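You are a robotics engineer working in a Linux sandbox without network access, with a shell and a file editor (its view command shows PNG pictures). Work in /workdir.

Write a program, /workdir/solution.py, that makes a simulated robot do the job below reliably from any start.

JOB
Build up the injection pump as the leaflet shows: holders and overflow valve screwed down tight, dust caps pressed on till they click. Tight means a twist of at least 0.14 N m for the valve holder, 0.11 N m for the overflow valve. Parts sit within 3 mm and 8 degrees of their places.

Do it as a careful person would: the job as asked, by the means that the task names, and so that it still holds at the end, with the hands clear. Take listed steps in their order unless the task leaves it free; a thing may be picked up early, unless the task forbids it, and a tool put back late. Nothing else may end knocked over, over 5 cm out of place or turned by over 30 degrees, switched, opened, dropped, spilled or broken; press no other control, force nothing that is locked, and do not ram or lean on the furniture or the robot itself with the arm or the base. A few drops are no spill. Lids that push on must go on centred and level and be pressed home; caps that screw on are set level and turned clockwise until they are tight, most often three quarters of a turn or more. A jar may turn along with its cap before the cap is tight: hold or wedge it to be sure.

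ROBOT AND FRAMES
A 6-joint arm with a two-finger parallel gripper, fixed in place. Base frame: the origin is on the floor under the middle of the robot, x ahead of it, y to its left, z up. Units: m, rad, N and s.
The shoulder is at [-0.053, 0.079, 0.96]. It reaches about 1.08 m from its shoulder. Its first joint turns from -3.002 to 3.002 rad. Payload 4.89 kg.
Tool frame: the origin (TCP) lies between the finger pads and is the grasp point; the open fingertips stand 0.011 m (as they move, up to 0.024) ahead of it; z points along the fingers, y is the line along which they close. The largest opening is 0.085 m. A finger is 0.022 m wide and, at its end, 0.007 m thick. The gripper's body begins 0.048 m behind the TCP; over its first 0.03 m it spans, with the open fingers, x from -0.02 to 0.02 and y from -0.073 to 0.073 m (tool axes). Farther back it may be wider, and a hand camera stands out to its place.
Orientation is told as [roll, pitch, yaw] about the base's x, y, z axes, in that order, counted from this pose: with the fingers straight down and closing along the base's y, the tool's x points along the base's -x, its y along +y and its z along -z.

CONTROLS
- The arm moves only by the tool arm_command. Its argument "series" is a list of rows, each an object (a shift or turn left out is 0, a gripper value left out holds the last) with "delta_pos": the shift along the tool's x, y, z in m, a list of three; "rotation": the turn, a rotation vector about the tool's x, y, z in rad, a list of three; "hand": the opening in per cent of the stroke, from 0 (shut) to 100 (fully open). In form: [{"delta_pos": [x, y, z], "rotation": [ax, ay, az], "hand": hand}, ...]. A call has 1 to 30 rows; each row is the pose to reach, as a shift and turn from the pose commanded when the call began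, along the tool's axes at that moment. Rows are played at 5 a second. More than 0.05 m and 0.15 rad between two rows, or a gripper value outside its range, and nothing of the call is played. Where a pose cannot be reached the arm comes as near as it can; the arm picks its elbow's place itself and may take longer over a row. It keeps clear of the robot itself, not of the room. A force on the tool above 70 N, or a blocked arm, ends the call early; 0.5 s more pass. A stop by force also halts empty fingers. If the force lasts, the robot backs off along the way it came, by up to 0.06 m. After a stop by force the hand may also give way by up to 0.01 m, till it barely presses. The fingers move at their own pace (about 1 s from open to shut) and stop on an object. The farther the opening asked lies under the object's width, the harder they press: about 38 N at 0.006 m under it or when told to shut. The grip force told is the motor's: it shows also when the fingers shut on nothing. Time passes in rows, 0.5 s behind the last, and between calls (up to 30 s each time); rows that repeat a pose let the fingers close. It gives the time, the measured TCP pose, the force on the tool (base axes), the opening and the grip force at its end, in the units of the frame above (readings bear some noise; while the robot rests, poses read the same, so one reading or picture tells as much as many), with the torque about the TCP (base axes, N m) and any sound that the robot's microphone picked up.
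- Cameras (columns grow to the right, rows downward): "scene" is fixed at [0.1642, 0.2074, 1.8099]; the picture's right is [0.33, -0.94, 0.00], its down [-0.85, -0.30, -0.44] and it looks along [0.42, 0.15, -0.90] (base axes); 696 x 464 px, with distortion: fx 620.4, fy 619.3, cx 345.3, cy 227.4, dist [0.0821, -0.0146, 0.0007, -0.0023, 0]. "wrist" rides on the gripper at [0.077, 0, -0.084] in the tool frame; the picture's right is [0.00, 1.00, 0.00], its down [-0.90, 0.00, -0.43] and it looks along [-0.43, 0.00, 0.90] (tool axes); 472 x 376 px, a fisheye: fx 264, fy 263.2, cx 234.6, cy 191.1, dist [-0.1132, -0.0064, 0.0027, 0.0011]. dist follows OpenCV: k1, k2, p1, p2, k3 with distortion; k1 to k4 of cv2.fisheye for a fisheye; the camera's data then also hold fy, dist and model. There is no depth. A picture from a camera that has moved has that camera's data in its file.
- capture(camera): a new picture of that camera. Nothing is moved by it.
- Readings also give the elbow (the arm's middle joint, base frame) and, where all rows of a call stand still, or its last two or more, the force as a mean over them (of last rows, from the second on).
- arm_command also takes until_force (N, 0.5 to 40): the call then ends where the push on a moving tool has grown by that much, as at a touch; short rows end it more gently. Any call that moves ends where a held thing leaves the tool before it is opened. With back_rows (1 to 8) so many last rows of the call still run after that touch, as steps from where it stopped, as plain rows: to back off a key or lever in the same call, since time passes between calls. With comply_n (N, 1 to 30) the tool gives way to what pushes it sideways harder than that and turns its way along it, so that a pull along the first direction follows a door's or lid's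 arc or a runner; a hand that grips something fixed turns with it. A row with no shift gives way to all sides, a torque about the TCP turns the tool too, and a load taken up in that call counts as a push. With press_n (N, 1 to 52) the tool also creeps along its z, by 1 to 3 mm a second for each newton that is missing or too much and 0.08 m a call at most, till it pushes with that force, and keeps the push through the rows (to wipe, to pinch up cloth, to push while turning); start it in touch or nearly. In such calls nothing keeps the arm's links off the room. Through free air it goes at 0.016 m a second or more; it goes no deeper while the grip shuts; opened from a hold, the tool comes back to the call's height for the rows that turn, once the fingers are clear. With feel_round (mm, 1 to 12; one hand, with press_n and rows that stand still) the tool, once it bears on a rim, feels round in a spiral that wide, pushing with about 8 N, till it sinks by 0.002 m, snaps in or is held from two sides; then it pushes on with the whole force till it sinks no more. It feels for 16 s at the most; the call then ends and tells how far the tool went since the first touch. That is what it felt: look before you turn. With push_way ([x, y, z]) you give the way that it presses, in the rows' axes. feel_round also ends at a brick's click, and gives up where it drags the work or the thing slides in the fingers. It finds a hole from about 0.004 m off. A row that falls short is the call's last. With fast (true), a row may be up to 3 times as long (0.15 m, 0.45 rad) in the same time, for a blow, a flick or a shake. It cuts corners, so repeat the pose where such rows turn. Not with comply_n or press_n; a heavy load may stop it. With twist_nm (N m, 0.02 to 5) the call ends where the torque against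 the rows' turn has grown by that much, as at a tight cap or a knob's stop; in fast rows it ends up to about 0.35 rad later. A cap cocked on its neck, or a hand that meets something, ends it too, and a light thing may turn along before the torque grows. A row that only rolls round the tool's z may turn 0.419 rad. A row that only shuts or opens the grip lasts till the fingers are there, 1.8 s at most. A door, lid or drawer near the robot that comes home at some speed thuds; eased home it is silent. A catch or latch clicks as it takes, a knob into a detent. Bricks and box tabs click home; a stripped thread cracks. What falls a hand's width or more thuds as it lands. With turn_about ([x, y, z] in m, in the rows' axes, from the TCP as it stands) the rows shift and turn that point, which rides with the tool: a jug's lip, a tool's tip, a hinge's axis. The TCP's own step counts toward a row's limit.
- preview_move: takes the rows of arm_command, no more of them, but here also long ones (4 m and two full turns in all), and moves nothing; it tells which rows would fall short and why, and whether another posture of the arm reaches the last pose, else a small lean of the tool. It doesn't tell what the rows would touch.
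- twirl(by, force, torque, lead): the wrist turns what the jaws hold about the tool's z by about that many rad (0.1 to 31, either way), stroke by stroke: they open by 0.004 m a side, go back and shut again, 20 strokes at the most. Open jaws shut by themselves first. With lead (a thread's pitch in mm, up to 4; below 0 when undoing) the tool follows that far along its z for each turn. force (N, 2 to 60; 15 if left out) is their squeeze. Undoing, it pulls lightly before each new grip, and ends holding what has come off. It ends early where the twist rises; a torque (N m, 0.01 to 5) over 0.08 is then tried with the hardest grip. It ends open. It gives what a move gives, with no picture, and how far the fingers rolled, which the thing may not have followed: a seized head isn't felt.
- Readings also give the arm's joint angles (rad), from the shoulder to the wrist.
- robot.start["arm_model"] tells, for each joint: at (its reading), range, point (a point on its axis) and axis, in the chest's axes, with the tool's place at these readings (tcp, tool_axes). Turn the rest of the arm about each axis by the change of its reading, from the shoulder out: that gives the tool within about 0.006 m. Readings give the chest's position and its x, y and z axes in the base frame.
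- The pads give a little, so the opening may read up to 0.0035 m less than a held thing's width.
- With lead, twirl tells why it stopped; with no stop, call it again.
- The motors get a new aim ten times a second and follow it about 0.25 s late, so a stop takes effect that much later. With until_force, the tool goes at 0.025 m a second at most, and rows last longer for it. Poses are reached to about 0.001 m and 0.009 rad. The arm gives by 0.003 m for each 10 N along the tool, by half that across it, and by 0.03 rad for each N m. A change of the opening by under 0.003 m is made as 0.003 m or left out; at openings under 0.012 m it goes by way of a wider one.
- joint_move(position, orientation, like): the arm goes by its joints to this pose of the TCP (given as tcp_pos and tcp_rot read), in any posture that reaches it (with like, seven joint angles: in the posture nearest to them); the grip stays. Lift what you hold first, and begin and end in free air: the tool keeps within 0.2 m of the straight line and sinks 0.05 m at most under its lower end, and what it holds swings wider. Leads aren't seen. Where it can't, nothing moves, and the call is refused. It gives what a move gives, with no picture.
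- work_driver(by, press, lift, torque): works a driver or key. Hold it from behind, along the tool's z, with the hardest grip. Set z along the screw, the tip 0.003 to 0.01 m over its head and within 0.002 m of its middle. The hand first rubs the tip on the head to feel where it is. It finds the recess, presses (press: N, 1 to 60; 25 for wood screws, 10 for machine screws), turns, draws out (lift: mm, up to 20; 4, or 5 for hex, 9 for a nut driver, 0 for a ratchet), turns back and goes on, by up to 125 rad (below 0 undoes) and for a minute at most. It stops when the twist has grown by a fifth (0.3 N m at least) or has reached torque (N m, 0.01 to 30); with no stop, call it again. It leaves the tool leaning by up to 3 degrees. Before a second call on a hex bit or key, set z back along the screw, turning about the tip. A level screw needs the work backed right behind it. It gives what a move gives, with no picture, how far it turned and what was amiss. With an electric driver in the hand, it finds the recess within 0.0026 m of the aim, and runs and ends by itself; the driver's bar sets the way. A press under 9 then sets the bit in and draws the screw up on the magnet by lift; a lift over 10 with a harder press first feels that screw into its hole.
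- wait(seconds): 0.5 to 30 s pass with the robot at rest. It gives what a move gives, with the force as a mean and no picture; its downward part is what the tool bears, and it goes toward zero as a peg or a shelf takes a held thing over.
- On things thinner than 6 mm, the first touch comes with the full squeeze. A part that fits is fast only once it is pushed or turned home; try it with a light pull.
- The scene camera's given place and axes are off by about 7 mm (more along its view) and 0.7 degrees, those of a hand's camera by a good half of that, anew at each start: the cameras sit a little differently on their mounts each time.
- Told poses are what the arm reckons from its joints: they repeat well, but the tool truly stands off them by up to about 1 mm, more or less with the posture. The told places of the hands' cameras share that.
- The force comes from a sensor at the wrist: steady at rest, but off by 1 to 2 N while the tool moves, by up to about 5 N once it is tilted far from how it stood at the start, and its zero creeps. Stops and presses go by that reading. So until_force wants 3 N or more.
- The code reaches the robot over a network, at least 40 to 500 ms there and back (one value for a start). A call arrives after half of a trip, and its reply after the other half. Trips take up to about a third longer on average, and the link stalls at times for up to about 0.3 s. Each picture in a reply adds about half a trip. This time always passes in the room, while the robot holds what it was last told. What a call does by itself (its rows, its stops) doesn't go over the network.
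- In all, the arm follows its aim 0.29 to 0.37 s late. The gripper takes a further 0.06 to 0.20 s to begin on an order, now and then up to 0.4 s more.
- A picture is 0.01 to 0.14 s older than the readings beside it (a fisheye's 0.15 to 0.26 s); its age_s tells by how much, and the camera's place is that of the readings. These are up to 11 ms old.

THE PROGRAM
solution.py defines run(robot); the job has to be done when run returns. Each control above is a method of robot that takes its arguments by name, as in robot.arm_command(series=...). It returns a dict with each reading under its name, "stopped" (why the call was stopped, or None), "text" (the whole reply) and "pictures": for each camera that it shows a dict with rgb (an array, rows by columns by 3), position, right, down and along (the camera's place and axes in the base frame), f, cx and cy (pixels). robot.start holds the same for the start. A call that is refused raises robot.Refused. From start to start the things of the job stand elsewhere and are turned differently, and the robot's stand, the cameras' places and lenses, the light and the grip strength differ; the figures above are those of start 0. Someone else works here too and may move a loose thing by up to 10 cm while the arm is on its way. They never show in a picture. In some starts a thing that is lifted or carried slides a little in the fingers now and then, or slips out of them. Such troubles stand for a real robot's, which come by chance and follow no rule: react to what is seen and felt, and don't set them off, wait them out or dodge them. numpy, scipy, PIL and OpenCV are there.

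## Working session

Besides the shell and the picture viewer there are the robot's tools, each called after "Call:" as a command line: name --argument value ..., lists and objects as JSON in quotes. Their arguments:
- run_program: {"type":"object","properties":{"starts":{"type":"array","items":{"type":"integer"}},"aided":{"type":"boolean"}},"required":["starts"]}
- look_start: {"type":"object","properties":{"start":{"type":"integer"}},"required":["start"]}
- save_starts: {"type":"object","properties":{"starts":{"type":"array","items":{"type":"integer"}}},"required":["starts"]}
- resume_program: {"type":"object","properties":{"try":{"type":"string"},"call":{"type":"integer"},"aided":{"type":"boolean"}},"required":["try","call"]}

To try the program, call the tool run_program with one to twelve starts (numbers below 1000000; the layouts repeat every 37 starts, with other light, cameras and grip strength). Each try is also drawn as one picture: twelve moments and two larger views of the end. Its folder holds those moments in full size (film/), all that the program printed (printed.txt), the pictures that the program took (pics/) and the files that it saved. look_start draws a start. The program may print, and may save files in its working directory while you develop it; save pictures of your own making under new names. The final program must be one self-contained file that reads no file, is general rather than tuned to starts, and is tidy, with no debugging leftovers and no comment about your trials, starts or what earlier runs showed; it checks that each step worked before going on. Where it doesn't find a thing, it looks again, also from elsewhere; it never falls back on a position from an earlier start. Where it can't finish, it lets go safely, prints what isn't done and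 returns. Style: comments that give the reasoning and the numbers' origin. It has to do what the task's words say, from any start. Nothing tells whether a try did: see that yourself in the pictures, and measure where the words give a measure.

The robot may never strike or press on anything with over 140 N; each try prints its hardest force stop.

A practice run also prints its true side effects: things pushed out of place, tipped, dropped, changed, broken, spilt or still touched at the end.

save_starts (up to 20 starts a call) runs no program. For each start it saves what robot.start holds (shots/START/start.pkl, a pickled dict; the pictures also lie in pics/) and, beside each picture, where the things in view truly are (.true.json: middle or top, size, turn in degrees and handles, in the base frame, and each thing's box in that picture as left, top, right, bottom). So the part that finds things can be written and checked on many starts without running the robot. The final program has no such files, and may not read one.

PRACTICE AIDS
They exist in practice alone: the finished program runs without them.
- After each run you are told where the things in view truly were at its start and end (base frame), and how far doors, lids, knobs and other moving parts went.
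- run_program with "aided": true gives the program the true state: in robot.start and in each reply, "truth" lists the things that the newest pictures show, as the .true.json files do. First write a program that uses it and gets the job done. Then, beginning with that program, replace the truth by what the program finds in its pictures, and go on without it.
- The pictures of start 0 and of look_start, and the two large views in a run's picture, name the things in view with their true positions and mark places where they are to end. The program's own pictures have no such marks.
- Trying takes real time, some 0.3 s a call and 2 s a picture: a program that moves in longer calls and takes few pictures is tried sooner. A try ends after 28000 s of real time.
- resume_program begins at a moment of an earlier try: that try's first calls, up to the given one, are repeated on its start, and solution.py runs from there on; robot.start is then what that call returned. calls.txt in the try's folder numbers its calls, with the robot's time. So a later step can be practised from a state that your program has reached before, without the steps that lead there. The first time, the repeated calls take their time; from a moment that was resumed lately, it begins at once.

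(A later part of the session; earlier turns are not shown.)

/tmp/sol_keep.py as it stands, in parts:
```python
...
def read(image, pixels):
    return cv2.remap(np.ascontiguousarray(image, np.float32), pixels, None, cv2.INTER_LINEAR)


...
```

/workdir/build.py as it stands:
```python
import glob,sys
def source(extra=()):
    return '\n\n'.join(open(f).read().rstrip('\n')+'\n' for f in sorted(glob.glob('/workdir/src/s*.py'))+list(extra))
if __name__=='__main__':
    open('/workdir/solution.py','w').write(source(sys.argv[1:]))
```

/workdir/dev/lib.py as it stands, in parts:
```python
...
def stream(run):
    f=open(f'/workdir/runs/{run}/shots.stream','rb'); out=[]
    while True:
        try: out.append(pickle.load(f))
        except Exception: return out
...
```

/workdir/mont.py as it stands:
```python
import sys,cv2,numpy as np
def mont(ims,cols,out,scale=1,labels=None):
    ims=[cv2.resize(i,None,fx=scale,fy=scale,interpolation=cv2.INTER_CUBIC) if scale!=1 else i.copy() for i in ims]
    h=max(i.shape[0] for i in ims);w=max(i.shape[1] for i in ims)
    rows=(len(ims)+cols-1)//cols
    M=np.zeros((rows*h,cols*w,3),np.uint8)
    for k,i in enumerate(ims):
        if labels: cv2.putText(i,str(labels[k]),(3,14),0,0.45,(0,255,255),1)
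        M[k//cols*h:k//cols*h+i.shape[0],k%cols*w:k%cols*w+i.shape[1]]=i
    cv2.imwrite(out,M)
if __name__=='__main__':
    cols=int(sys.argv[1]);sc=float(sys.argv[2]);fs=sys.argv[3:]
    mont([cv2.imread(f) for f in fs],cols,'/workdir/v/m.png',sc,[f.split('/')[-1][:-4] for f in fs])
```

```bash
cd /workdir && cat src/s7_moves.py src/s8_grips.py
```

```text
# ---------------------------------------------------------------------------------------------
# Getting about and looking.
# ---------------------------------------------------------------------------------------------

NARROW = 0.03            # the fingers' opening while the empty hand travels and looks


def tool_turns(leans, sides, spins):
    """Tool orientations: each lean from the vertical, to each side, at each spin; and the leans."""
    swings = [lean * heading(side) for lean in leans
              for side in np.arange(sides if lean else 1) * 2 * np.pi / sides]
    spun = turn(np.arange(spins)[:, None] * 2 * np.pi / spins * UP) @ TOOL_DOWN
    return ((turn(swings)[:, None] @ spun).reshape(-1, 3, 3),
            np.repeat(np.linalg.norm(swings, axis=1), spins))


class Mover:
    """Moves the hand about the bench without touching anything, and takes pictures."""

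    def __init__(self, robot):
        self.robot = robot
        self.arm = Arm(robot)
        self.kinematics = self.arm.kinematics
        self.bench = Bench(self.kinematics)
        self.correction = np.zeros(6)
        self.load = None                 # the carried part, with its frame in the tool's frame

    def shoot(self):
        return View(self.arm.picture(), self.arm.opening, self.correction)

    def room_at(self, tool, opening=None):
        opening = self.arm.opening if opening is None else opening
        return self.bench.hand_room(tool, opening, self.load)

    def raised(self, tool, height):
        """The pose lifted to a height, and drawn towards the robot if the reach needs that."""
        lifted = shifted(tool, max(0, height - tool[2, 3]) * UP)
        inward = unit((self.kinematics.base - tool[:3, 3]) * [1, 1, 0])
        for _ in range(30):
            if self.kinematics.allowed(self.kinematics.joints(lifted)):
                break
            lifted = shifted(lifted, 0.01 * inward)
        return lifted

    def swing(self, start, end, step, step_turn):
        """Poses on the way on which all joints turn evenly; it cannot leave the arm's reach."""
        first, last = self.kinematics.joints(np.array([start, end]))
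        count = 1
        while True:
            path = self.kinematics.links(np.linspace(first, last, count + 1))[3]
            worst = np.max([gap_between(a, b) for a, b in zip(path, path[1:])], 0)
            excess = max(worst[0] / step, worst[1] / step_turn)
            if excess <= 1:
                return path[1:]
            count = int(np.ceil(count * excess))

    def route(self, goal, opening):
        """The lowest free way up, across and down to the goal, as its two corners; or None."""
        start = self.arm.tool
        ends = [(tool[:3, 3], 0.6 * self.room_at(tool, opening)) for tool in (start, goal)]

        def free(tool):
            # 15 mm of room, less only close to an end that has less itself.
            needed = min(15 * MM, *[room + 0.12 * np.linalg.norm(tool[:3, 3] - place)
                                    for place, room in ends])
            return self.room_at(tool, opening) > max(needed - MM, -0.5)

        # Even the lowest way clears a part that someone has put where none is expected.
        for height in self.bench.height + np.array([0.11, 0.14, 0.18, 0.22, 0.27, 0.33, 0.4]):
            first, second = self.raised(start, height), self.raised(goal, height)
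            if np.isnan(self.kinematics.joints(np.array([first, second]))).any():
                continue
            path = [*self.swing(first, second, 0.02, 0.1), *line(start, first, 0.015),
                    *line(second, goal, 0.015)]
            if all(free(tool) for tool in path[::4]) and all(free(tool) for tool in path):
                return first, second
        return None

    def travel(self, goal, opening=None, corners=None):
        """Go to a pose in free air, setting the fingers on the way."""
        widest = max(self.arm.opening, opening or 0)
        corners = corners or self.route(goal, widest)
        if corners is None:
            raise Trouble("no free way to the next pose")
        first, second = corners
        # The arm follows late and cuts corners, so a corner's pose is given twice.
        path = [*line(self.arm.tool, first), first] if first[2, 3] > self.arm.tool[2, 3] else []
        path += [*self.swing(first, second, 0.045, 0.14), second]
        stopped = self.arm.play(path, opening=opening)
        distance, angle = gap_between(self.arm.tool, goal)
        if not stopped and (distance > 3 * MM or angle > 0.02):
            stopped = self.arm.play([*line(self.arm.tool, goal, 0.03), goal])
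        distance, angle = gap_between(self.arm.tool, goal)
        if stopped or distance > 8 * MM or angle > 0.05:
            raise Trouble(f"the arm did not get to its goal ({stopped})")

    def look(self, target, distance, awkward, leans=(0, 15, 30, 45), ups=(-3, 10, 22, 30)):
        """Take a picture of a point from about that distance.

        awkward(directions) rates the directions from the point to the camera; ups are the
        angles above the picture's middle at which the point may appear (the fingers are below).
        """
        turns, lean = tool_turns(np.array(leans) * DEG, 8, 16)
        options = []
        for up, aside, farther in itertools.product(ups, (0, -18, 18), (1, 1.2, 1.5, 1.9)):
            ray = CAMERA_MOUNT[:3, :3] @ unit([np.tan(aside * DEG), -np.tan(up * DEG), 1])
            back = -turns @ ray
            tools = pose(target + back * distance * farther - turns @ CAMERA_MOUNT[:3, 3], turns)
            joints = self.kinematics.joints(tools)
            wrist_way = np.abs(joints[:, 5] - self.kinematics.joints(self.arm.tool)[5])
            cost = (awkward(back) + lean / (30 * DEG) + 0.3 * np.nan_to_num(wrist_way)
                    + 0.2 * np.abs(joints[:, 5]) + abs(aside) / 60 + 4 * (farther - 1))
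            good = self.kinematics.allowed(joints) & (back[:, 2] > 0.2)
            options += zip(cost[good], tools[good])
        options.sort(key=lambda option: option[0])
        blocked = 0
        for _, tool in options[:2500]:
            sight = np.linspace(target, moved(tool, CAMERA_MOUNT[:3, 3]), 24)[3:]
            if any(solid.distance(sight).min() < 6 * MM for solid in self.bench.fixtures()):
                continue
            opening = max(self.arm.opening, NARROW)
            if self.room_at(tool, opening) < 18 * MM:
                continue
            corners = self.route(tool, opening)
            if corners:
                self.travel(tool, None if self.load is not None else NARROW, corners)
                return self.shoot()
            blocked += 1
            if blocked > 8:
                break
        raise Trouble("no place to look from")

    def look_from(self, target, direction, distance, **options):
        return self.look(target, distance,
                         lambda back: (angle_between(back, direction) / (12 * DEG)) ** 2, **options)

    def creep(self, goal, slowly=8 * MM, force=4.0):
        """Go straight to a pose, or till something resists; tells whether anything did.

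        A stop takes 0.3 s and the arm gives 0.3 mm a newton. So at 5 mm a second, on the last
        stretch, the push grows by only some 5 N more; at 15 mm a second by 15 N.
        """
        way = goal[:3, 3] - self.arm.tool[:3, 3]
        path = [self.arm.tool]
        if np.linalg.norm(way) > slowly + MM:
            path += list(line(path[0], shifted(goal, -slowly * unit(way)), 3 * MM))
        return bool(self.arm.play([*path[1:], *line(path[-1], goal, MM)], until_force=force))

    def rise(self, by):
        self.arm.go(self.raised(self.arm.tool, self.arm.tool[2, 3] + by), 0.02)

    def find_pump(self):
        """Look round from high above the bench till the pump shows, then go closer."""
        base, here = self.kinematics.base, self.arm.tool[:3, 3]
        bearing = np.arctan2(*(here - base)[1::-1])
        sides = sorted(np.arange(-1.5, 1.6, 0.5), key=lambda side: abs(side - bearing / 2))
        for radius, side in itertools.product((0.68, 0.54, 0.76), sides):
            # The hand leans outwards, so that its fingers hide nothing within the arm's reach.
            axes = turn(side * UP) @ turn(-12 * DEG * EY) @ TOOL_DOWN
            self.travel(pose(base + radius * heading(side) + 0.17 * UP, axes), NARROW)
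            pump = spot_pump(self.shoot(), self.bench.height)
            if pump is None:
                continue
            # A second picture from closer by must show the same row.
            middle = moved(pump, [0.025, 0, PUMP_TOP])
            axes = turn(np.arctan2(*(middle - base)[1::-1]) * UP) @ TOOL_DOWN
            self.travel(self.raised(pose(middle + 0.04 * axes[:, 0], axes), middle[2] + 0.17))
            view = self.shoot()
            pump = spot_pump(view, pump[2, 3])
            if pump is None or np.linalg.norm(moved(pump, [0.025, 0, PUMP_TOP]) - middle) > 0.04:
                continue
            # The small port marks the drive end.
            other_way = pump @ pose([PORT_X[0] + PORT_X[-1], 0, 0], turn(np.pi * UP))
            scores = [match_rims(view, frame, 4)[3] for frame in (pump, other_way)]
            if max(scores) > 0.5:
                return (pump, other_way)[int(np.argmax(scores))], view
        raise Trouble("the pump was not found")

    def set_pump(self, frame):
        self.bench.pump = Solid(frame, PUMP_BOXES)
        self.bench.height = frame[2, 3]

    def measure_pump(self):
        """Find the pump and calibrate the camera on it."""
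        pump, view = self.find_pump()
        self.set_pump(pump)
        # Till the leaflet has been measured, keep out of all the room behind the pump.
        self.bench.leaflet = Solid(pump @ pose([0, 0.06, 0], turn(-24 * DEG * EX)),
                                   [(-350, 350, 0, 200, 0, 310)])
        views, middle = [view], moved(pump, [0.025, 0, PUMP_TOP])
        # Turning the hand about the vertical shows the mount's error across the tool; leaning
        # it shows the error along the tool.
        for spin, lean, distance in ((0, -25, 0.17), (0, 0, 0.16), (70, 0, 0.17), (140, 0, 0.17),
                                     (70, 22, 0.17), (-70, 22, 0.17), (-140, 0, 0.17),
                                     (-70, 0, 0.17)):
            axes = pump[:3, :3] @ turn((90 + spin) * DEG * UP) @ turn(lean * DEG * EY) @ TOOL_DOWN
            tool = pose(middle - axes @ moved(CAMERA_MOUNT, distance * UP), axes)
            if self.room_at(tool) > 15 * MM and self.route(tool, NARROW):
                self.travel(tool)
                views.append(self.shoot())
        self.correction, pump, miss = calibrate(views, pump, self.correction)
        if len(views) < 5 or miss > 0.6:
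            raise Trouble("the camera could not be calibrated on the pump")
        self.set_pump(pump)
        return views
# ---------------------------------------------------------------------------------------------
# Choosing grips. Only an upright part, taken from straight above, goes to the pump. Any other is
# first stood on a free spot of the bench; if no grip allows that, it is laid down there.
# ---------------------------------------------------------------------------------------------

# For mounting: the width between the pads, and how high over the part's foot the fingertips may
# be. They have to stay above the pump when the part is in, so a valve is held by its stem.
MOUNTING_GRIPS = {"valve": (6.6, (22, 23.5)), "spring": (10.5, (8, 11, 14)),
                  "holder": (24, (14,)), "overflow": (19, (15,)), "cap": (17, (5, 8))}
STEEPEST = 66 * DEG      # at a greater lean the gripper's body meets the bench
STANDING, LAYING = 3, 9  # what the extra handling costs, against the costs of a tight fit


class Grip:
    """A tool pose on a part. up is the direction in the tool's frame that is to point up when
    the part is put down; a grip for mounting has none."""

    def __init__(self, part, tool, width, opening, up):
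        self.part, self.tool, self.width, self.opening, self.up = part, tool, width, opening, up
        self.way_out = UP
        self.held = Part(part.kind, inverse(tool) @ part.frame)


def widest_section(kind):
    z0, z1, width, sides, _ = max(PROFILES[kind], key=lambda row: row[2] * (row[1] - row[0]))
    return z0 * MM, z1 * MM, width * MM, sides


def mounting_options(part):
    """Options are (cost, tool axes, width, fingertip places, their extra costs, up)."""
    width, heights = MOUNTING_GRIPS[part.kind]
    hexagon = is_hexagon(part.kind)
    aside, height = np.reshape(np.meshgrid([0] if hexagon else [0, -3, 3, -6, 6], heights), (2, -1))
    extra = abs(aside) / 5 + (height - heights[0]) / 6
    for spin in np.arange(30, 390, 60 if hexagon else 15) * DEG:
        axes = part.frame[:3, :3] @ turn(spin * UP) @ TOOL_DOWN
        places = part.frame[:3, 3] + (aside[:, None] * axes[:, 0] + height[:, None] * UP) * MM
        yield 0.0, axes, width * MM, places, extra, None


def pad_places(axes, middle):
    """Fingertip places round a point: the point's offsets across the pad and from its end."""
    across, deep = np.reshape(np.meshgrid(np.arange(-10, 10.1, 2.5), np.arange(-4, 17)), (2, -1))
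    return middle + (deep[:, None] * axes[:, 2] - across[:, None] * axes[:, 0]) * MM, across, deep


def level_with(axis):
    """Up, in the tool's frame, when that axis lies level and the tool is as steep as can be."""
    return unit(axis * axis[2] - UP)


def side_options(part, stand):
    """Grips across the part's widest section, from any slant."""
    z0, z1, width, sides = widest_section(part.kind)
    first = 0 if sides else np.arctan2(*part.frame[2, 1::-1])     # with the pads side by side
    along = np.linspace(z0 - z1, z1 - z0, 41) / 2
    spins, slants = np.arange(0, 360, 30 if sides else 7.5), np.arange(-172.5, 181, 7.5)
    slanted = turn(slants[:, None] * DEG * EY) @ TOOL_DOWN
    for spin, axes in ((spin, axes) for spin in spins
                       for axes in part.frame[:3, :3] @ turn((first + spin * DEG) * UP) @ slanted):
        if -axes[2, 2] < np.cos(STEEPEST) or abs(axes[2, 1]) > 0.55:
            continue
        axis = part.axis @ axes
        up = axis if stand else level_with(axis)
        if stand and part.kind == "spring" and up[2] > 0:         # either end may be its foot
            up = -up
        lean, new_lean = angle_between(axes[:, 2], -UP), angle_between(up, -UP)
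        if new_lean > STEEPEST:
            continue
        # The pads touch the part along a line, of which 4 mm must lie 1 mm inside their edges.
        places, across, deep = pad_places(axes, moved(part.frame, (z0 + z1) / 2 * UP))
        on_pad = ((abs(across[:, None] + along * axis[0] / MM) < 10)
                  & (deep[:, None] - along * axis[2] / MM > 1))
        length = on_pad.mean(1) * (z1 - z0) / MM
        extra = (np.maximum(10 - length, 0) ** 2 / 10 + np.maximum(3 - deep, 0) / 8
                 + abs(across) / 12 + deep / 40)
        corners = bool(sides) and spin % 60 == 0
        cost = (lean ** 2 + new_lean ** 2 + 0.3 * corners + 2 * abs(axes[2, 1])
                + (STANDING if stand else LAYING))
        yield (cost, axes, width / 0.866 if corners else width, places[length > 4],
               extra[length > 4], up)


def end_options(part):
    """Grips on both end faces, for a part that lies hard against something."""
    for flip, roll in itertools.product((90, -90), np.arange(0, 360, 10)):
        axes = part.frame[:3, :3] @ turn(roll * DEG * UP) @ turn(flip * DEG * EX)
        lean = angle_between(axes[:, 2], -UP)
        if lean < STEEPEST and abs(axes[2, 1]) < 0.55:
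            places, across, deep = pad_places(axes, part.middle)
            good = (abs(across) < 8) & (deep > 1.5)
            extra = abs(across) / 6 + np.maximum(6 - deep, 0) / 3
            yield LAYING + 2 + lean ** 2, axes, part.length, places[good], extra[good], -UP


def squeeze_cost(room):
    """Fingertips like 3 mm of room, the sum of the errors of eye and arm; they need 1 mm."""
    return np.where(room < MM, np.inf, 0.8 * np.maximum(3 - room / MM, 0) ** 2)


def cheapest_grip(bench, part, options, failures):
    """The option and fingertip place that cost least, with the room round the hand counted in."""
    least, found = np.inf, None
    for cost, axes, width, places, extra, up in sorted(options, key=lambda option: option[0]):
        if cost >= least:
            break
        tools = pose(places - fingertip(width) * axes[:, 2], axes)
        joints = bench.kinematics.joints(tools)
        shut, body = hand_points(round(width, 3))
        # A middling wrist and a bent elbow move best.
        costs = cost + extra + 0.15 * abs(joints[:, 5]) + 6 * np.maximum(0.45 - joints[:, 2], 0)
        if up is not None:
            # Put down, the part should reach the bench first, or at least come within 2 mm of it.
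            foot = ((part.points() - tools[:, None, :3, 3]) @ axes @ up).min(1)
            costs += squeeze_cost(((shut @ up).min() - foot + 4 * MM) * 0.55)
            costs += squeeze_cost(((body @ up).min() - foot) / 3)
        for failure in failures:
            if gap_between(pose(rotation=axes), failure)[1] < 0.3:
                costs += 2 * (np.linalg.norm(tools[:, :3, 3] - failure[:3, 3], axis=1) < 0.02)
        good = (bench.kinematics.allowed(joints)
                & (tools[:, 2, 3] + (shut @ axes[2]).min() > bench.height))
        for gap, surcharge in ((6 * MM, 0), (4 * MM, 0.5), (2.5 * MM, 1.5)):
            good &= costs + surcharge < least
            if not good.any():
                break
            # Heights are known best, and a light touch from above is harmless: hence the 1.5 mm.
            tips = np.vstack([shut[::3], hand_points(round(width + 2 * gap, 3))[0]]) @ axes.T
            room = bench.room(tools[good, None, :3, 3] + tips + 1.5 * MM * UP, part, most=4 * MM)
            totals = costs[good] + surcharge + squeeze_cost(room)
            for index in np.argsort(totals)[::8]:
                if totals[index] < least:
                    grip = Grip(part, tools[good][index], width, width + 2 * gap, up)
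                    total = totals[index] + way_out_cost(bench, grip)
                    if total < least:
                        least, found = total, grip
    if found: found.cost = least
    return found


def way_out_cost(bench, grip):
    """Choose the way to and from the part: straight up if that is free, else along the fingers."""
    cost = squeeze_cost(bench.body_room(grip.tool, grip.opening) / 3)
    tips = hand_points(round(grip.opening, 3))[0]
    for way in (UP, unit(UP - grip.tool[:3, 2]), -grip.tool[:3, 2]) if cost < np.inf else ():
        path = [shifted(grip.tool, way * back) for back in np.array([6, 14, 24, 35, 50]) * MM]
        if all(bench.room(moved(tool, tips), grip.part) > MM
               and bench.body_room(tool, grip.opening) > 3 * MM for tool in path):
            grip.way_out = way
            return cost
    return np.inf


def choose_grip(bench, part, failures):
    """The grip that brings the part nearest to being mounted, or None."""
    options = [*side_options(part, stand=True), *side_options(part, stand=False),
               *end_options(part), *(mounting_options(part) if part.axis[2] > 0.999 else [])]
    return cheapest_grip(bench, part, options, failures)


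def free_spots(bench, near):
    """Bare spots of the bench within easy reach from above, the roomy and near ones first."""
    (left, front, _), (right, _, _) = bench.top.low + 0.06, bench.top.high - 0.06
    ticks = np.meshgrid(np.arange(left, right, 0.02), np.arange(front, 0.04, 0.02), 0)
    spots = moved(bench.pump.frame, np.stack(ticks, -1).reshape(-1, 3))
    room = np.min([thing.distance(spots + 5 * MM * UP)
                   for thing in bench.fixtures() + bench.parts], 0)
    reach = np.linalg.norm((spots - bench.kinematics.base)[:, :2], axis=1)
    cost = (np.linalg.norm(spots - near, axis=1) + 12 * np.maximum(0.05 - room, 0)
            + 3 * np.maximum(reach - 0.76, 0))
    good = (room > 0.028) & (reach > 0.42) & (reach < 0.86)
    return spots[good][np.argsort(cost[good])]


def resting_place(bench, held, up, opening, now):
    """A tool pose that sets the held part on a free spot, with up pointing up; or None."""
    level = turn(np.pi * EX) @ turn(unit(np.cross(up, -UP)) * angle_between(up, -UP))
    turns = turn(np.arange(24)[:, None] * 15 * DEG * UP) @ level
    tips, body = hand_points(round(opening, 3))
    foot = (held.points() @ up).min()
    enough = min(12 * MM, (body @ up).min() - foot - MM)
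    for spot in free_spots(bench, (now[:3, 3] + bench.port(2)) / 2)[:150]:
        if bench.room(moved(pose(spot + 0.03 * UP, bench.pump.frame[:3, :3] @ TOOL_DOWN), body)) < 0.01:
            continue                                 # no room to take it from above
        tools = pose(spot - turns @ (held.middle + (foot - held.middle @ up) * up), turns)
        joints = bench.kinematics.joints(tools)
        costs = np.abs(joints - bench.kinematics.joints(now))[:, 3:].sum(1) + abs(joints[:, 5])
        # A lying part can best be stood up when its top points at the robot.
        costs -= 8 * turns @ held.axis @ unit((bench.kinematics.base - spot) * [1, 1, 0])
        good = bench.kinematics.allowed(joints)
        for tool in tools[good][np.argsort(costs[good])][:8]:
            if (bench.body_room(tool, opening) > enough
                    and bench.body_room(shifted(tool, 0.05 * UP), opening) > enough
                    and bench.room(moved(tool, tips) + 8 * MM * UP) > 4 * MM):
                return tool
    return None
```

```bash
cd /workdir && cat src/s9_job.py; cat dev/rec2.py
```

```text
# ---------------------------------------------------------------------------------------------
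# The job.
# ---------------------------------------------------------------------------------------------

# The leaflet's steps in their order, as (part, port).
STEPS = [*itertools.product(("valve", "spring", "holder"), range(4)), ("overflow", 4),
         *itertools.product(["cap"], range(4))]
NAMES = {"valve": "delivery valve", "spring": "spring", "holder": "valve holder",
         "overflow": "overflow valve", "cap": "dust cap"}
# The height of a part's foot over the pump's top, found by touch: set in, and home.
SEATS = {"valve": (-20, -20), "spring": (-4, -4), "holder": (-2, -11), "overflow": (-2, -10),
         "cap": (23.6, 22.4)}
BENEATH = {"spring": "valve", "holder": "spring", "cap": "holder"}
TORQUES = {"holder": 0.22, "overflow": 0.18}     # over half as much again as the job asks for
# Where the bench is looked at, in the pump's frame; a search also takes in its back.
STATIONS = [(-0.42, 0), (-0.42, -0.15), (-0.25, -0.02), (-0.22, -0.16), (-0.07, -0.12),
            (0.08, -0.12), (0.24, -0.16), (0.27, -0.02), (0.44, -0.16), (0.46, 0)]
BACK_STATIONS = [(0.46, 0.16), (0.26, 0.12), (0.08, 0.07), (-0.08, 0.07), (-0.26, 0.12),
                 (-0.44, 0.16)]
CLOSE, FAR = 0.145, 0.29                         # camera distances for one part and for many


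def top_height(kind, home=True):
    """How high over the pump's top the part ends; zero for no part."""
    return (SEATS[kind][home] + PROFILES[kind][-1][1]) * MM if kind else 0.0


class Finder(Mover):
    """Keeps track of the loose parts."""

    def __init__(self, robot):
        super().__init__(robot)
        self.mounted = {}
        self.surveys = 0

    def loose_parts(self):
        return [part for part in self.bench.parts if part not in self.mounted.values()]

    def grid(self, middle, length, width):
        ticks = np.meshgrid(np.arange(-length, length, CELL), np.arange(-width, width, CELL), 0)
        return (np.stack(ticks, -1)[:, :, 0] @ self.bench.pump.frame[:3, :3].T
                + [*middle[:2], self.bench.height])

    def survey(self, views=()):
        """Look over the whole bench; each further time from other places."""
        bench, pump, views = self.bench, self.bench.pump.frame, list(views)
        first, aside = not self.surveys, heading(np.array(2.4 * self.surveys))
        self.surveys += 1
        for station in STATIONS if first else STATIONS + BACK_STATIONS:
            place = moved(pump, [*station, 0] + 0.03 * aside * (not first))
            direction = pump[:3, :3] @ unit([0, -0.2, 1] + 0.25 * aside * (not first))
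            with contextlib.suppress(Trouble):
                views.append(self.look_from(place, direction, FAR, ups=(0, 10, 20)))
        grid = self.grid(pump[:3, 3], 0.72, 0.36)
        if bench.top is None:
            bench.wood = wood_colour(views, bench.pump)
        evidence = [Evidence(view, bench) for view in views]
        bench.boards = max(find_boards(evidence, bench, grid), bench.boards, key=len)
        if bench.top is None:
            bench.top, bench.leaflet = find_top_and_leaflet(evidence, bench, grid)
        del evidence
        self.refresh(views, grid)

    def refresh(self, views, grid):
        """Replace what is known of the parts over the grid by what the views show there."""
        bench = self.bench
        evidence = [Evidence(view, bench) for view in views]
        inside = [part for part in self.loose_parts()
                  if np.linalg.norm(grid[..., :2] - part.middle[:2], axis=-1).min() < CELL]
        unseen = [part for part in inside
                  if all(np.mean(one.worth(part.points()) > 0.08) < 0.8 for one in evidence)]
        bench.parts = [part for part in bench.parts if part not in inside]
        for one, part in itertools.product(evidence, bench.parts):
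            one.spend(part)
        found = find_parts(evidence, bench, grid + 14 * MM * UP)
        bench.parts += found + [part for part in unseen
                                if all(new.distance(part.middle) > 5 * MM for new in found)]

    def look_twice(self, place, distance):
        """Two pictures, from above and from 35 degrees aside: between them they give heights."""
        first = self.look_from(place, UP, distance)

        def awkward(back):
            apart = angle_between(back, first.eye - place)
            return (((angle_between(back, UP) - 35 * DEG) / (10 * DEG)) ** 2
                    + (np.maximum(28 * DEG - apart, 0) / (5 * DEG)) ** 2)

        return [first, self.look(place, distance, awkward)]

    def look_round(self, place):
        """Look for parts as far round a place as one may have been moved or have rolled."""
        place = np.array([*place[:2], self.bench.height])
        # The pump would hide a place beside or under it, so look a little before it.
        while self.bench.pump.distance(place) < 0.02:
            place -= 0.01 * self.bench.pump.frame[:3, 1]
        self.refresh(self.look_twice(place, FAR), self.grid(place, 0.15, 0.15))

    def inspect(self, part):
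        """Measure a part in close-ups, and its neighbours with it."""
        views = self.look_twice(part.middle, CLOSE)
        self.refresh(views, self.grid(part.middle, 0.05, 0.05))
        found = min((other for other in self.loose_parts() if other.kind == part.kind),
                    key=lambda other: np.linalg.norm(other.middle - part.middle), default=None)
        if found is None or np.linalg.norm(found.middle - part.middle) > 0.025:
            self.look_round(part.middle)
            raise Trouble(f"a {NAMES[part.kind]} is no longer where it was")
        if found.kind == "cap" and self.is_open_at_top(found, views):
            self.bench.parts.remove(found)
            found = turned_over(found)
            self.bench.parts.append(found)
        return found

    def is_open_at_top(self, cap, views):
        """The open end of a cap is dark inside."""
        ends = [cap, turned_over(cap)]
        for end in ends:
            if hollowness(end, views) is None and abs(end.axis[2]) < 0.5:
                with contextlib.suppress(Trouble):
                    views.append(self.look_from(cap.middle, unit(end.axis + 0.8 * UP), CLOSE))
        top, foot = (hollowness(end, views) for end in ends)
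        LOG('hollow', top, foot, cap.axis)
        # A closed end that faces up is the brightest side; one that faces sideways is in shade.
        limit = 2.0 - 1.3 * abs(cap.axis[2])
        return (limit if top is None else top) > (limit if foot is None else foot)


class Fitter(Finder):
    """Handles the parts."""

    def __init__(self, robot):
        super().__init__(robot)
        self.grip = None
        self.failures = []               # tool poses at which taking a part went wrong
        self.dropped_at = None

    def choose(self, kind):
        """The handiest loose part of a kind; upright and near ones first, stubborn ones last."""
        def effort(part):
            tries = sum(np.linalg.norm(tool[:3, 3] - part.middle) < 0.035 for tool in self.failures)
            return (0.7 * tries + (part.axis[2] < 0.999)
                    + np.linalg.norm(part.middle - self.arm.tool[:3, 3]))

        parts = [part for part in self.loose_parts() if part.kind == kind]
        if not parts:
            if self.surveys > 5:
                raise GiveUp(f"no {NAMES[kind]} is to be found")
            self.survey()
            raise Trouble(f"the bench had to be searched for a {NAMES[kind]}")
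        return min(parts, key=effort)

    def fetch(self, kind):
        """Take a part; tells whether it is now held ready for mounting, or was only set out."""
        part = self.inspect(self.choose(kind))
        grip = choose_grip(self.bench, part, self.failures)
        if grip is None:
            self.failures.append(pose(part.middle))
            others = [other for other in self.loose_parts()
                      if other is not part and other.distance(part.points()).min() < 0.025]
            if others:
                neighbour = self.inspect(others[len(self.failures) % len(others)])
                grip = choose_grip(self.bench, neighbour, self.failures)
        if grip is None:
            raise Trouble(f"there is no room to take a {NAMES[kind]}")
        LOG('grip', grip.part.kind, grip.cost, grip.up, grip.tool[:3, 2], grip.width, grip.opening, grip.way_out)
        self.failures.append(grip.tool)
        self.travel(shifted(grip.tool, 0.05 * grip.way_out), grip.opening)
        if has_moved(grip.part, Evidence(self.shoot(), self.bench)):
            raise Trouble(f"the {NAMES[grip.part.kind]} has moved")
        self.take(grip)
        self.failures.pop()
        if grip.up is None and grip.part.kind == kind:
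            return True
        self.put_down()
        return False

    def take(self, grip):
        """From above the part: close in, grip and lift."""
        if self.creep(grip.tool, force=5.0):
            if gap_between(self.arm.tool, grip.tool)[0] > 2.5 * MM:
                self.arm.go(shifted(self.arm.tool, 0.04 * grip.way_out))
                raise Trouble("the fingers met something on their way to a part")
        # The pads centre the part between them; along them it stays where it is.
        short = (grip.tool[:3, 3] - self.arm.tool[:3, 3]) @ self.arm.tool[:3, :3] * [1, 0, 1]
        self.arm.set_fingers(self.narrowest(grip) - 6 * MM)
        self.grip = grip
        if not self.holding() or self.arm.opening > grip.width + 4.5 * MM:
            self.arm.set_fingers(grip.opening)
            self.arm.go(shifted(self.arm.tool, 0.04 * grip.way_out))
            raise Trouble(f"the fingers did not close on the {NAMES[grip.part.kind]}")
        self.load = Part(grip.part.kind, shifted(grip.held.frame, short))
        self.bench.parts = [part for part in self.bench.parts if part is not grip.part]
        self.arm.go(shifted(self.arm.tool, 0.05 * grip.way_out), 0.02)
        self.check_load()

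    @staticmethod
    def narrowest(grip):
        """A hexagon that is taken by its corners may roll onto its flats."""
        width, sides = widest_section(grip.part.kind)[2:]
        return width if sides and grip.width < width / 0.86 else grip.width

    def holding(self):
        """Empty fingers would have closed to the 6 mm less that they were told."""
        return self.arm.opening > self.narrowest(self.grip) - 4 * MM

    def check_load(self):
        INHAND(self)
        if not self.holding():
            raise Trouble(f"the {NAMES[self.load.kind]} slipped out of the fingers")

    def let_go(self):
        self.arm.set_fingers(self.arm.opening + 10 * MM)
        part, self.load = Part(self.load.kind, self.arm.tool @ self.load.frame), None
        return part

    def put_down(self):
        """Set the carried part on a free spot of the bench."""
        up = -UP if self.grip.up is None else self.grip.up
        tool = resting_place(self.bench, self.load, up, self.arm.opening + 10 * MM, self.arm.tool)
        if tool is None:
            raise GiveUp("there is no free spot on the bench")
        self.travel(shifted(tool, 0.04 * UP))
        self.check_load()
        self.creep(shifted(tool, -4 * MM * UP), slowly=12 * MM)
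        LOG('put down at', (self.arm.tool[2, 3] - tool[2, 3]) * 1000)
        self.check_load()
        if self.arm.tool[2, 3] > tool[2, 3] + 9 * MM:
            # Keep off that spot; the next close look will tell what is really there.
            self.bench.parts.append(Part("cap", pose(moved(tool, self.load.middle) - 0.02 * UP)))
            raise Trouble("something is in the way where a part was to be put down")
        self.bench.parts.append(squared(self.let_go(), self.bench))
        self.rise(0.05)

    def over_port(self, index, height, point):
        """The upright tool pose that has a point of the tool's frame so high over a port.

        The fingers close across the row of ports, where there is most room for them.
        """
        turns = self.bench.pump.frame[:3, :3] @ turn([0 * UP, np.pi * UP]) @ TOOL_DOWN
        tools = pose(self.bench.port(index) + height * UP - turns @ point, turns)
        # Of the two ways round, take the one that leaves the wrist nearer to its middle.
        return tools[np.argmin(np.abs(np.nan_to_num(self.kinematics.joints(tools)[:, 5], nan=9)))]

    def insert(self, index):
        """Lower the carried part into or onto a port till it rests on its seat."""
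        kind, foot = self.load.kind, self.load.frame[:3, 3]
        seat, rim = SEATS[kind][0] * MM, top_height(BENEATH.get(kind))
        self.travel(self.over_port(index, rim + 0.025, foot))
        self.check_load()
        # If it lands on a rim, try beside it: most along the pads, where it may have shifted.
        for aside in ((0, 0), (1.2, 0), (-1.2, 0), (0, 1), (0, -1), (2.5, 0), (-2.5, 0)):
            point = foot + np.array([*aside, 0]) * MM
            above = self.over_port(index, rim + 5 * MM, point)
            if self.arm.tool[2, 3] < above[2, 3]:
                self.arm.go(pose([*self.arm.tool[:2, 3], above[2, 3]], above[:3, :3]))
            elif self.creep(above, slowly=3 * MM):
                break
            self.arm.settle(above)
            self.creep(self.over_port(index, seat - 1.5 * MM, point), slowly=0.05)
            height = moved(self.arm.tool, foot)[2] - self.bench.port(index)[2]
            LOG('insert', kind, index, aside, 'short of seat %.1f' % ((height - seat) * 1000))
            self.check_load()
            if height < seat + (1.5 if kind in TORQUES else 4) * MM:
                return
        raise Trouble(f"the {NAMES[kind]} did not go in")

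    def feel_top(self, kind, index):
        """Touch what stands in a port with the shut fingers; gives its height over the pump."""
        tip, rim = fingertip(0) * UP, top_height(BENEATH.get(kind))
        above = self.over_port(index, rim + PROFILES[kind][-1][1] * MM + 5 * MM, tip)
        if self.arm.tool[2, 3] < above[2, 3]:
            self.rise(above[2, 3] - self.arm.tool[2, 3])
        self.travel(above)
        self.arm.set_fingers(0)
        # Go slowly from just above where the part is hoped to be.
        for low in (top_height(kind) - 3 * MM, -2 * MM):
            if self.creep(self.over_port(index, low, tip), slowly=8 * MM):
                break
        height = moved(self.arm.tool, tip)[2] - self.bench.port(index)[2]
        LOG('top', kind, index, '%.1f want %.1f' % (height * 1000, top_height(kind) * 1000))
        return height

    def twirl(self, by, torque):
        # Both threads advance about 2 mm a turn.
        reply = self.arm.take(self.robot.twirl(by=by, force=15, torque=torque, lead=2 * np.sign(by)))
        return reply["stopped"]

    def straddle(self, kind, index):
        """Bring the open fingers down round the hexagon of a part that stands in its port."""
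        opening = widest_section(kind)[2] / 0.866 + 8 * MM
        tip = fingertip(opening) * UP
        self.travel(self.over_port(index, top_height(kind, home=False) + 8 * MM, tip), opening)
        if self.creep(self.over_port(index, 12 * MM, tip), slowly=0):
            raise Trouble(f"the fingers do not get round the {NAMES[kind]}")

    def tighten(self, kind, index):
        """Screw the part down; tells whether the wrist felt the torque."""
        if self.load is None:
            self.rise(0.03)
            self.straddle(kind, index)
        self.load = None
        stopped = self.twirl(28, TORQUES[kind])
        LOG('twirl', stopped)
        return "torque asked for" in str(stopped)

    def press_cap(self):
        """With the shut fingers on the cap, press ever harder till it clicks."""
        clicks = self.arm.clicks
        for force in (12, 22, 32, 42, 52):
            self.arm.play([self.arm.tool] * 8, press_n=force)
            LOG('press', force, self.arm.clicks - clicks)
            if self.arm.clicks > clicks:
                break

    def take_out(self, kind, index, top):
        """Take a part that sits wrongly in a port back to the bench."""
        self.rise(0.02)
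        if kind in TORQUES:
            self.straddle(kind, index)
            self.twirl(-20, 2 * TORQUES[kind])
            self.arm.set_fingers(0.04)
            top = self.feel_top(kind, index)
            self.rise(0.02)
        width, heights = MOUNTING_GRIPS[kind]
        foot = top - PROFILES[kind][-1][1] * MM
        tool = self.over_port(index, max(foot + heights[0] * MM, 2 * MM), fingertip(width * MM) * UP)
        part = Part(kind, pose(self.bench.port(index) + foot * UP))
        grip = Grip(part, tool, width * MM, (width + 14) * MM, None)
        self.travel(pose([*tool[:2, 3], self.arm.tool[2, 3]], tool[:3, :3]), grip.opening)
        self.take(grip)
        self.put_down()

    def back_off(self):
        """After a trouble: note a loss, and get the hand clear."""
        if self.load is not None and not self.holding():
            self.load, self.dropped_at = None, self.arm.tool[:3, 3]
        with contextlib.suppress(Trouble):
            if self.arm.tool[2, 3] < self.bench.height + PUMP_TOP + 0.09:
                self.rise(0.05)

    def mount(self, kind, index):
        """Do one step of the leaflet. What comes next is told by the height felt at the port."""
        empty, set_in, home = top_height(BENEATH.get(kind)), top_height(kind, False), top_height(kind)
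        top, fast, clicks = empty, set_in == home, self.arm.clicks
        for _ in range(30):
            try:
                if self.load is not None:
                    self.put_down()
                if self.dropped_at is not None:
                    place, self.dropped_at = self.dropped_at, None
                    self.look_round(place)
                if top == empty:
                    if not self.fetch(kind):
                        continue
                    top, clicks = None, self.arm.clicks
                    self.insert(index)
                    if kind in TORQUES:
                        fast = self.tighten(kind, index)
                    else:
                        self.let_go()
                felt = self.feel_top(kind, index)
                if abs(felt - home) < 1.8 * MM and (fast or kind == "cap" and self.arm.clicks > clicks):
                    self.mounted[kind, index] = Part(kind, pose(self.bench.port(index)
                                                                + SEATS[kind][1] * MM * UP))
                    self.bench.parts.append(self.mounted[kind, index])
                    self.rise(0.03)
                    return
                if felt < empty + 2 * MM:
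                    top = empty
                    self.rise(0.03)
                elif kind == "cap" and felt < set_in + 2 * MM:
                    self.press_cap()
                    fast = True
                elif kind in TORQUES and felt < set_in + 2 * MM and not fast:
                    fast = self.tighten(kind, index)
                else:
                    fast = set_in == home
                    self.take_out(kind, index, felt)
            except Trouble as trouble:
                print(f"{NAMES[kind]} {index + 1}: {trouble}")
                LOG('TROUBLE', trouble)
                self.back_off()
        raise GiveUp(f"too many attempts went wrong with a {NAMES[kind]}")

    def get_ready(self):
        for _ in range(3):
            try:
                return self.survey(self.measure_pump())
            except Trouble as trouble:
                print(trouble)
                self.back_off()
        raise GiveUp("the pump could not be measured")

    def retire(self):
        """Put down what is still in the hand, and end high over the bench."""
        with contextlib.suppress(Trouble, GiveUp):
            if self.load is not None:
                self.put_down()
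        with contextlib.suppress(Trouble):
            self.travel(self.raised(self.arm.tool, self.bench.height + 0.3), NARROW)


def run(robot):
    fitter = Fitter(robot)
    try:
        fitter.get_ready()
        for kind, index in STEPS:
            fitter.mount(kind, index)
    except GiveUp as reason:
        print(f"Stopping: {reason}.")
    fitter.retire()
    left = [f"{NAMES[kind]} {index + 1}" for kind, index in STEPS if (kind, index) not in fitter.mounted]
    print(f"Not done: {', '.join(left)}." if left else "The pump is built up.")
# development only: logs every call
import pickle, time, traceback, os, resource
np.set_printoptions(precision=4,suppress=True,linewidth=200)
TN={'delivery valve':'valve','delivery spring':'spring','valve holder':'holder','dust cap':'cap','overflow valve':'overflow'}
class Rec:
    def __init__(s,robot):
        s.robot=robot; s.start=robot.start; s.Refused=robot.Refused; s.truth=robot.start.get('truth'); s.log=open('log.txt','w'); s.n=0; s.last=robot.start; s.t0=time.time(); s.f=open('shots.stream','wb')
    def __getattr__(s,name):
        def call(**kw):
            t=time.time(); o=getattr(s.robot,name)(**kw); s.n+=1
            if name=='capture':
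                s.truth=o.get('truth'); p=o['pictures'][kw['camera']]
                pickle.dump(dict(n=s.n,pic={k:v for k,v in p.items() if k!='rgb'},truth=o.get('truth'),opening=s.last['opening']),s.f); s.f.flush(); txt=''
            else:
                s.last=o
                skip=('text','truth','pictures','joint angles','elbow',"joints allow a turn about the tool's z of",'chest position','chest axes','torque','mean force')
                txt=' '.join(f'{k}={v}' for k,v in o.items() if k not in skip and v is not None and not k.startswith('stopped in')).replace('the force on the tool changed by as much as was asked; the commanded pose now lies on the row\'s line, as far along as the tool got','FORCE')
            a={k:(v if k!='series' else (len(v),v[0].get('hand') and round(v[0]['hand']*.85,1))) for k,v in kw.items()}
            s.log.write(f'{s.n} [{time.time()-s.t0:.0f}] {name} {list(a.values())} -> {txt}\n'); s.log.flush()
            return o
        return call
REC=FIT=None
def LOG(*a):
    if REC: REC.log.write('# '+' '.join(str(x) for x in a)+'\n'); REC.log.flush()
def nearest_truth(part):
    T=[t for t in REC.truth or [] if TN.get(t['name'])==part.kind]
    return min(T,key=lambda t:np.linalg.norm(t['centre']-part.middle),default=None)
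def INHAND(f):
    if REC.truth is None: return
    f.shoot(); p=Part(f.load.kind,f.arm.tool@f.load.frame); t=nearest_truth(p)
    if t: LOG('inhand',p.kind,'err',((t['centre']-p.middle)@f.arm.tool[:3,:3]*1000).round(1),'tilt',t['tilt'],'exp %.0f'%(angle_between(p.axis,UP)/DEG),'open',f.arm.opening)
def state(tag):
    b=FIT.bench
    pickle.dump(dict(state=tag,n=REC.n,corr=FIT.correction,pump=b.pump.frame,boards=[(B.frame,B.boxes/MM) for B in b.boards],top=b.top and b.top.boxes/MM,leaflet=b.leaflet.frame,parts=[(p.kind,p.frame) for p in b.parts],wood=b.wood,mounted=list(FIT.mounted)),REC.f); REC.f.flush()
def wrap(cls,name,after):
    old=getattr(cls,name)
    def new(self,*a,**k):
        r=old(self,*a,**k); after(self,r,*a); return r
    setattr(cls,name,new)
def _insp(self,r,*a):
    t=nearest_truth(r)
    LOG('inspected',r.kind,r.middle,'tilt %.0f'%(angle_between(r.axis,UP)/DEG),*(('err',((r.middle-t['centre'])*1000).round(1),'true tilt',t['tilt']) if t else ()))
wrap(Finder,'inspect',_insp)
wrap(Finder,'refresh',lambda s,r,*a:(state('refresh'),LOG('loose',''.join(sorted(p.kind[0] for p in s.loose_parts())))))
wrap(Fitter,'mount',lambda s,r,*a:LOG('MOUNTED',*a,'clock',REC.last['clock']))
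_init=Fitter.__init__
def _new(self,robot):
    global FIT; _init(self,robot); FIT=self
Fitter.__init__=_new
_run=run
def run(robot):
    global REC
    REC=Rec(robot); pickle.dump(dict(start={k:v for k,v in robot.start.items() if k!='pictures'}),REC.f)
    try: _run(REC)
    except Exception: traceback.print_exc(); LOG(traceback.format_exc())
    print('real %.0f cpu %.0f rss %.0f'%(time.time()-REC.t0,time.process_time(),resource.getrusage(resource.RUSAGE_SELF).ru_maxrss/1024))
```

View /workdir/start0/pics/000_scene.png

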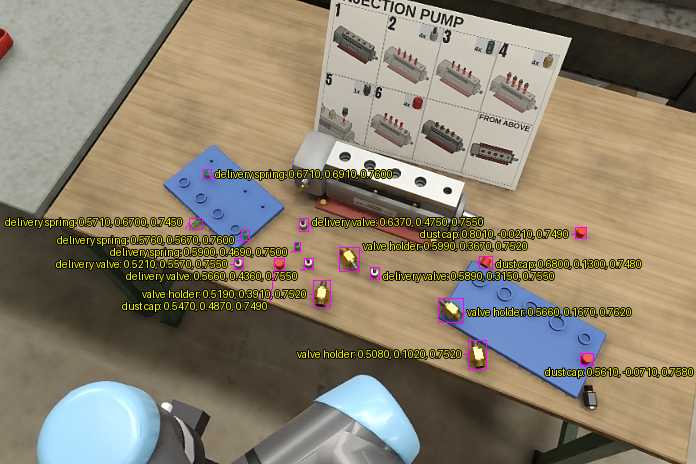

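```bash
cd /workdir && ls runs | tail -12; cat dev/lib.py dev/show.sh; cat dev/t19.py dev/t21.py; grep -n "#" runs/009_start24/log.txt | cut -c1-200 | tail -60
```

```text
007_start2
007_start3
007_start4
007_start7
007_start8
007_start9
008_start0
009_start0
009_start19
009_start24
009_start8
010_start8
import pickle,sys,glob,os,time
sys.path.insert(0,'/workdir')
import build
exec(build.source(),globals())
from mont import mont
np.set_printoptions(precision=4,suppress=True,linewidth=200)
def load(run):
    d=pickle.load(open(run+'/shots.pkl','rb'))
    for s in d['shots']: s['view']=View(s['pic'],s['opening'],d.get('corr',np.zeros(6)))
    return d
def crop(view,X,half=40,scale=4,img=None):
    u,v=view.project(np.array(X,float))
    M=np.array([[scale,0,(half-u)*scale],[0,scale,(half-v)*scale]])
    im=np.ascontiguousarray(view.rgb[...,::-1]) if img is None else img
    return cv2.warpAffine(im,M,(int(2*half*scale),int(2*half*scale)),flags=cv2.INTER_CUBIC),M
def poly(im,view,P,col,M=None):
    uv=view.project(np.asarray(P))
    if M is not None: uv=uv@M[:,:2].T+M[:,2]
    if np.abs(uv).max()<5000: cv2.polylines(im,[np.int32(np.round(uv*16))],False,col,1,cv2.LINE_AA,4)
NAMES={'delivery valve':'valve','delivery spring':'spring','valve holder':'holder','dust cap':'cap','overflow valve':'overflow'}
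def truth_frame(t):
    R=turn(t['yaw']*DEG*UP)@turn(t['tilt']*DEG*EX)
    if t['tilt']>20: R=R@turn(90*DEG*UP)
    else: R=R@turn(30*DEG*UP)
    return pose(np.array(t['centre'])-R[:,2]*t['size'][2]/2,R)
def LOG(*a): pass
def stream(run):
    f=open(f'/workdir/runs/{run}/shots.stream','rb'); out=[]
    while True:
        try: out.append(pickle.load(f))
        except Exception: return out
def bench_at(S,n):
    d=[s for s in S if 'state' in s and s['n']<=n][-1]
    b=Bench(Kinematics(S[0]['start'])); b.pump=Solid(d['pump'],PUMP_BOXES); b.height=d['pump'][2,3]
    b.boards=[Solid(f,x) for f,x in d['boards']]; b.top=Solid(d['pump'],d['top']); b.leaflet=Solid(d['leaflet'],[LEAFLET_BOX]); b.wood=d['wood']
    b.parts=[Part(k,f) for k,f in d['parts']]; b.corr=d['corr']; return b
def view_at(run,S,n):
    s=[s for s in S if 'pic' in s and s['n']==n][0]; corr=[x for x in S if 'state' in x][-1]['corr']
    k=[x['n'] for x in S if 'pic' in x].index(n)
    rgb=cv2.imread(sorted(glob.glob(f'/workdir/runs/{run}/pics/*_wrist.png'),key=lambda p:int(os.path.basename(p).split('_')[0]))[k+1])[...,::-1]
    v=View(dict(s['pic'],rgb=rgb),s['opening'],corr); v.truth=s['truth']; return v
def tool_at(run,n):
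    import re
    for l in open(f'/workdir/runs/{run}/log.txt'):
        if l.startswith(f'{n} ['):
            p=eval(re.search(r'tcp_pos=(\[.*?\])',l)[1]); r=eval(re.search(r'tcp_rot=(\[.*?\])',l)[1])
            return pose(p,Rotation.from_euler('xyz',r).as_matrix()@TOOL_DOWN)
def overlay(view,part,half=45,scale=2.2):
    im,M=crop(view,part.middle,half,scale)
    for rim in view.project(moved(part.frame,rims_of(part.kind))):
        uv=rim@M[:,:2].T+M[:,2]; cv2.polylines(im,[cv2.convexHull(np.int32(uv*16))],True,(255,0,255),1,cv2.LINE_AA,4)
    return im
#!/bin/bash
# show.sh run [pattern] [before] [after]
grep -v -E "^# loose|capture" runs/$1/log.txt | uniq | sed -E 's/clock=[0-9.]+ //; s/arm_command //; s/contact_force/F/; s/gripper_force/g/; s/tcp_//g; s/opening/op/' | grep -B${3:-4} -A${4:-2} -E -m${5:-3} "${2:-TROUBLE}" | cut -c1-175
exec(open('/workdir/dev/lib.py').read())
run='009_start24'; S=stream(run); b=bench_at(S,540); K=b.kinematics
p=[p for p in b.parts if p.kind=='overflow'][0]; g=choose_grip(b,p,[]); b.parts.remove(p)
now=shifted(g.tool,0.05*UP); T=resting_place(b,g.held,g.up,0.032,now); T=shifted(T,0.04*UP)
print(K.joints(now),K.joints(T))
m=Mover.__new__(Mover); m.kinematics=K; m.bench=b
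for h in (0.11,0.22):
  a,c=m.raised(now,b.height+h),m.raised(T,b.height+h)
  for t in m.swing(a,c,0.02,0.1)[::2]:
    j=K.joints(t); body=moved(t,hand_points(0.022)[1]); balls=K.balls(j)
    print(h,t[:3,3],j.round(2),'%.0f %.0f %.0f'%(b.room(body)*1000,(b.room(balls,most=.09)-.06)*1000,(np.linalg.norm(body[::5,None]-balls[:8],axis=-1).min()-.06)*1000))
exec(open('/workdir/dev/lib.py').read())
ims=[]
for run in ('009_start19','009_start0','009_start8','009_start24'):
    S=stream(run); n0=[s['n'] for s in S if 'state' in s][0]; b=bench_at(S,n0)
    V=[view_at(run,S,s['n']) for s in S if 'pic' in s and s['n']<=n0][2:]
    T=[t for s in S if 'pic' in s for t in s['truth'] if t['name']=='leaflet'][0]
    print(run,T,moved(inverse(b.leaflet.frame),T['centre'])*1000)
    for x in (-210,210):
        c=moved(b.leaflet.frame,[x*MM,0,0.02]); v=min(V,key=lambda v:np.linalg.norm(v.project(c)-v.centre+[0,60])+1000*v.hidden(c[None],[b.pump])[0])
        im,M=crop(v,c,90,1.5)
        poly(im,v,moved(b.leaflet.frame,np.vstack([np.linspace([-210,0,297],[-210,0,0],20),np.linspace([-210,0,0],[210,0,0],20),np.linspace([210,0,0],[210,0,297],20)])*MM),(255,0,255),M); ims.append(im)
cv2.imwrite('/tmp/a.png',np.vstack([np.hstack(ims[i:i+4]) for i in (0,4)]))
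607:# twirl None
613:# top holder 2 36.3 want 35.0
618:# twirl the twist at the wrist rose to the torque asked for
623:# top holder 2 35.3 want 35.0
625:# MOUNTED holder 2 clock 1270.9
632:# loose ccccho
633:# inspected holder [ 0.5266 -0.1378  0.7507] tilt 90 err [-0.4 -0.8 -1.3] true tilt 90
634:# grip holder 4.964565850241639 [-0.7934  0.     -0.6088] [-0.4643 -0.3937 -0.7934] 0.02771362586605081 0.03971362586605081 [0. 0. 1.]
638:# has_moved holder known 1.00 here 0.85 max 0.85 [0.  0.5 0. ]
643:# inhand holder err [-0.4 -0.  -1. ] tilt 90 exp 90 open 0.0275
647:# inhand holder err [ 0.1  0.4 -1.1] tilt 1 exp 0 open 0.0275
649:# put down at 0.3855608871125016
651:# inhand holder err [ 0.7  0.4 -1.1] tilt 0 exp 0 open 0.0275
660:# loose ccccho
661:# inspected holder [0.6214 0.1175 0.7624] tilt 0 err [-0.6 -0.5 -0.6] true tilt 0
662:# grip holder 0.0760035602471751 None [ 0.  0. -1.] 0.024 0.036000000000000004 [0. 0. 1.]
666:# has_moved holder known 1.00 here 0.87 max 0.87 [0. 0. 0.]
671:# inhand holder err [-1.  -0.1 -1.1] tilt 0 exp 0 open 0.0241
674:# inhand holder err [-1.1  0.4 -1.5] tilt 1 exp 0 open 0.0241
682:# insert holder 3 (0, 0) short of seat -2.1
684:# inhand holder err [-0.3 -0.6 -1.7] tilt 1 exp 0 open 0.0241
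686:# twirl None
692:# top holder 3 36.1 want 35.0
697:# twirl the twist at the wrist rose to the torque asked for
702:# top holder 3 35.4 want 35.0
704:# MOUNTED holder 3 clock 1481.4
711:# loose cccco
712:# inspected overflow [0.7196 0.068  0.7487] tilt 90
713:# grip overflow 4.996571957927976 [ 0.866  0.    -0.5  ] [ 0.3466  0.3604 -0.866 ] 0.021939953810623556 0.033939953810623556 [0. 0. 1.]
717:# has_moved overflow known 1.00 here 0.51 max 0.51 [0.5 0.5 0. ]
722:# TROUBLE no free way to the next pose
724:# TROUBLE no free way to the next pose
726:# TROUBLE no free way to the next pose
728:# TROUBLE no free way to the next pose
729:# TROUBLE no free way to the next pose
730:# TROUBLE no free way to the next pose
731:# TROUBLE no free way to the next pose
732:# TROUBLE no free way to the next pose
733:# TROUBLE no free way to the next pose
734:# TROUBLE no free way to the next pose
735:# TROUBLE no free way to the next pose
736:# TROUBLE no free way to the next pose
737:# TROUBLE no free way to the next pose
738:# TROUBLE no free way to the next pose
739:# TROUBLE no free way to the next pose
740:# TROUBLE no free way to the next pose
741:# TROUBLE no free way to the next pose
742:# TROUBLE no free way to the next pose
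743:# TROUBLE no free way to the next pose
744:# TROUBLE no free way to the next pose
745:# TROUBLE no free way to the next pose
746:# TROUBLE no free way to the next pose
747:# TROUBLE no free way to the next pose
748:# TROUBLE no free way to the next pose
749:# TROUBLE no free way to the next pose
750:# TROUBLE no free way to the next pose
751:# TROUBLE no free way to the next pose
752:# TROUBLE no free way to the next pose
753:# TROUBLE no free way to the next pose
754:# TROUBLE no free way to the next pose
```

```bash
cd /workdir && export OMP_NUM_THREADS=1 OPENBLAS_NUM_THREADS=1 && cat > dev/track.py <<'EOF'
exec(open('/workdir/dev/lib.py').read())
run=sys.argv[1]; name=sys.argv[2]
S=stream(run); last=None
seen=[]
for s in S:
    if 'pic' in s and s['truth']:
        for t in s['truth']:
            if name in t['name']:
                key=(np.array(t['centre']),t['tilt'])
                if not any(np.linalg.norm(k[0]-key[0])<0.002 and abs(k[1]-key[1])<5 for k in seen):
                    seen.append(key); print(s['n'],t['name'],np.array(t['centre']),t['tilt'],t.get('yaw'))
EOF
python3 dev/track.py 009_start24 cap; ls runs/009_start24; tail -30 runs/009_start24/printed.txt | uniq | cut -c1-300
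```

```text
2 dust cap [0.722 0.135 0.749] 0 -164.0
2 dust cap [0.635 0.058 0.749] 0 81.0
2 dust cap [0.619 0.052 0.748] 180 -100.0
2 dust cap [0.685 0.024 0.749] 0 67.0
calls.txt
film
film.png
log.txt
pics
printed.txt
shots.stream
solution.py
overflow valve 5: no free way to the next pose
Stopping: too many attempts went wrong with a overflow valve.
Not done: overflow valve 5, dust cap 1, dust cap 2, dust cap 3, dust cap 4.
real 1521 cpu 55 rss 270
```

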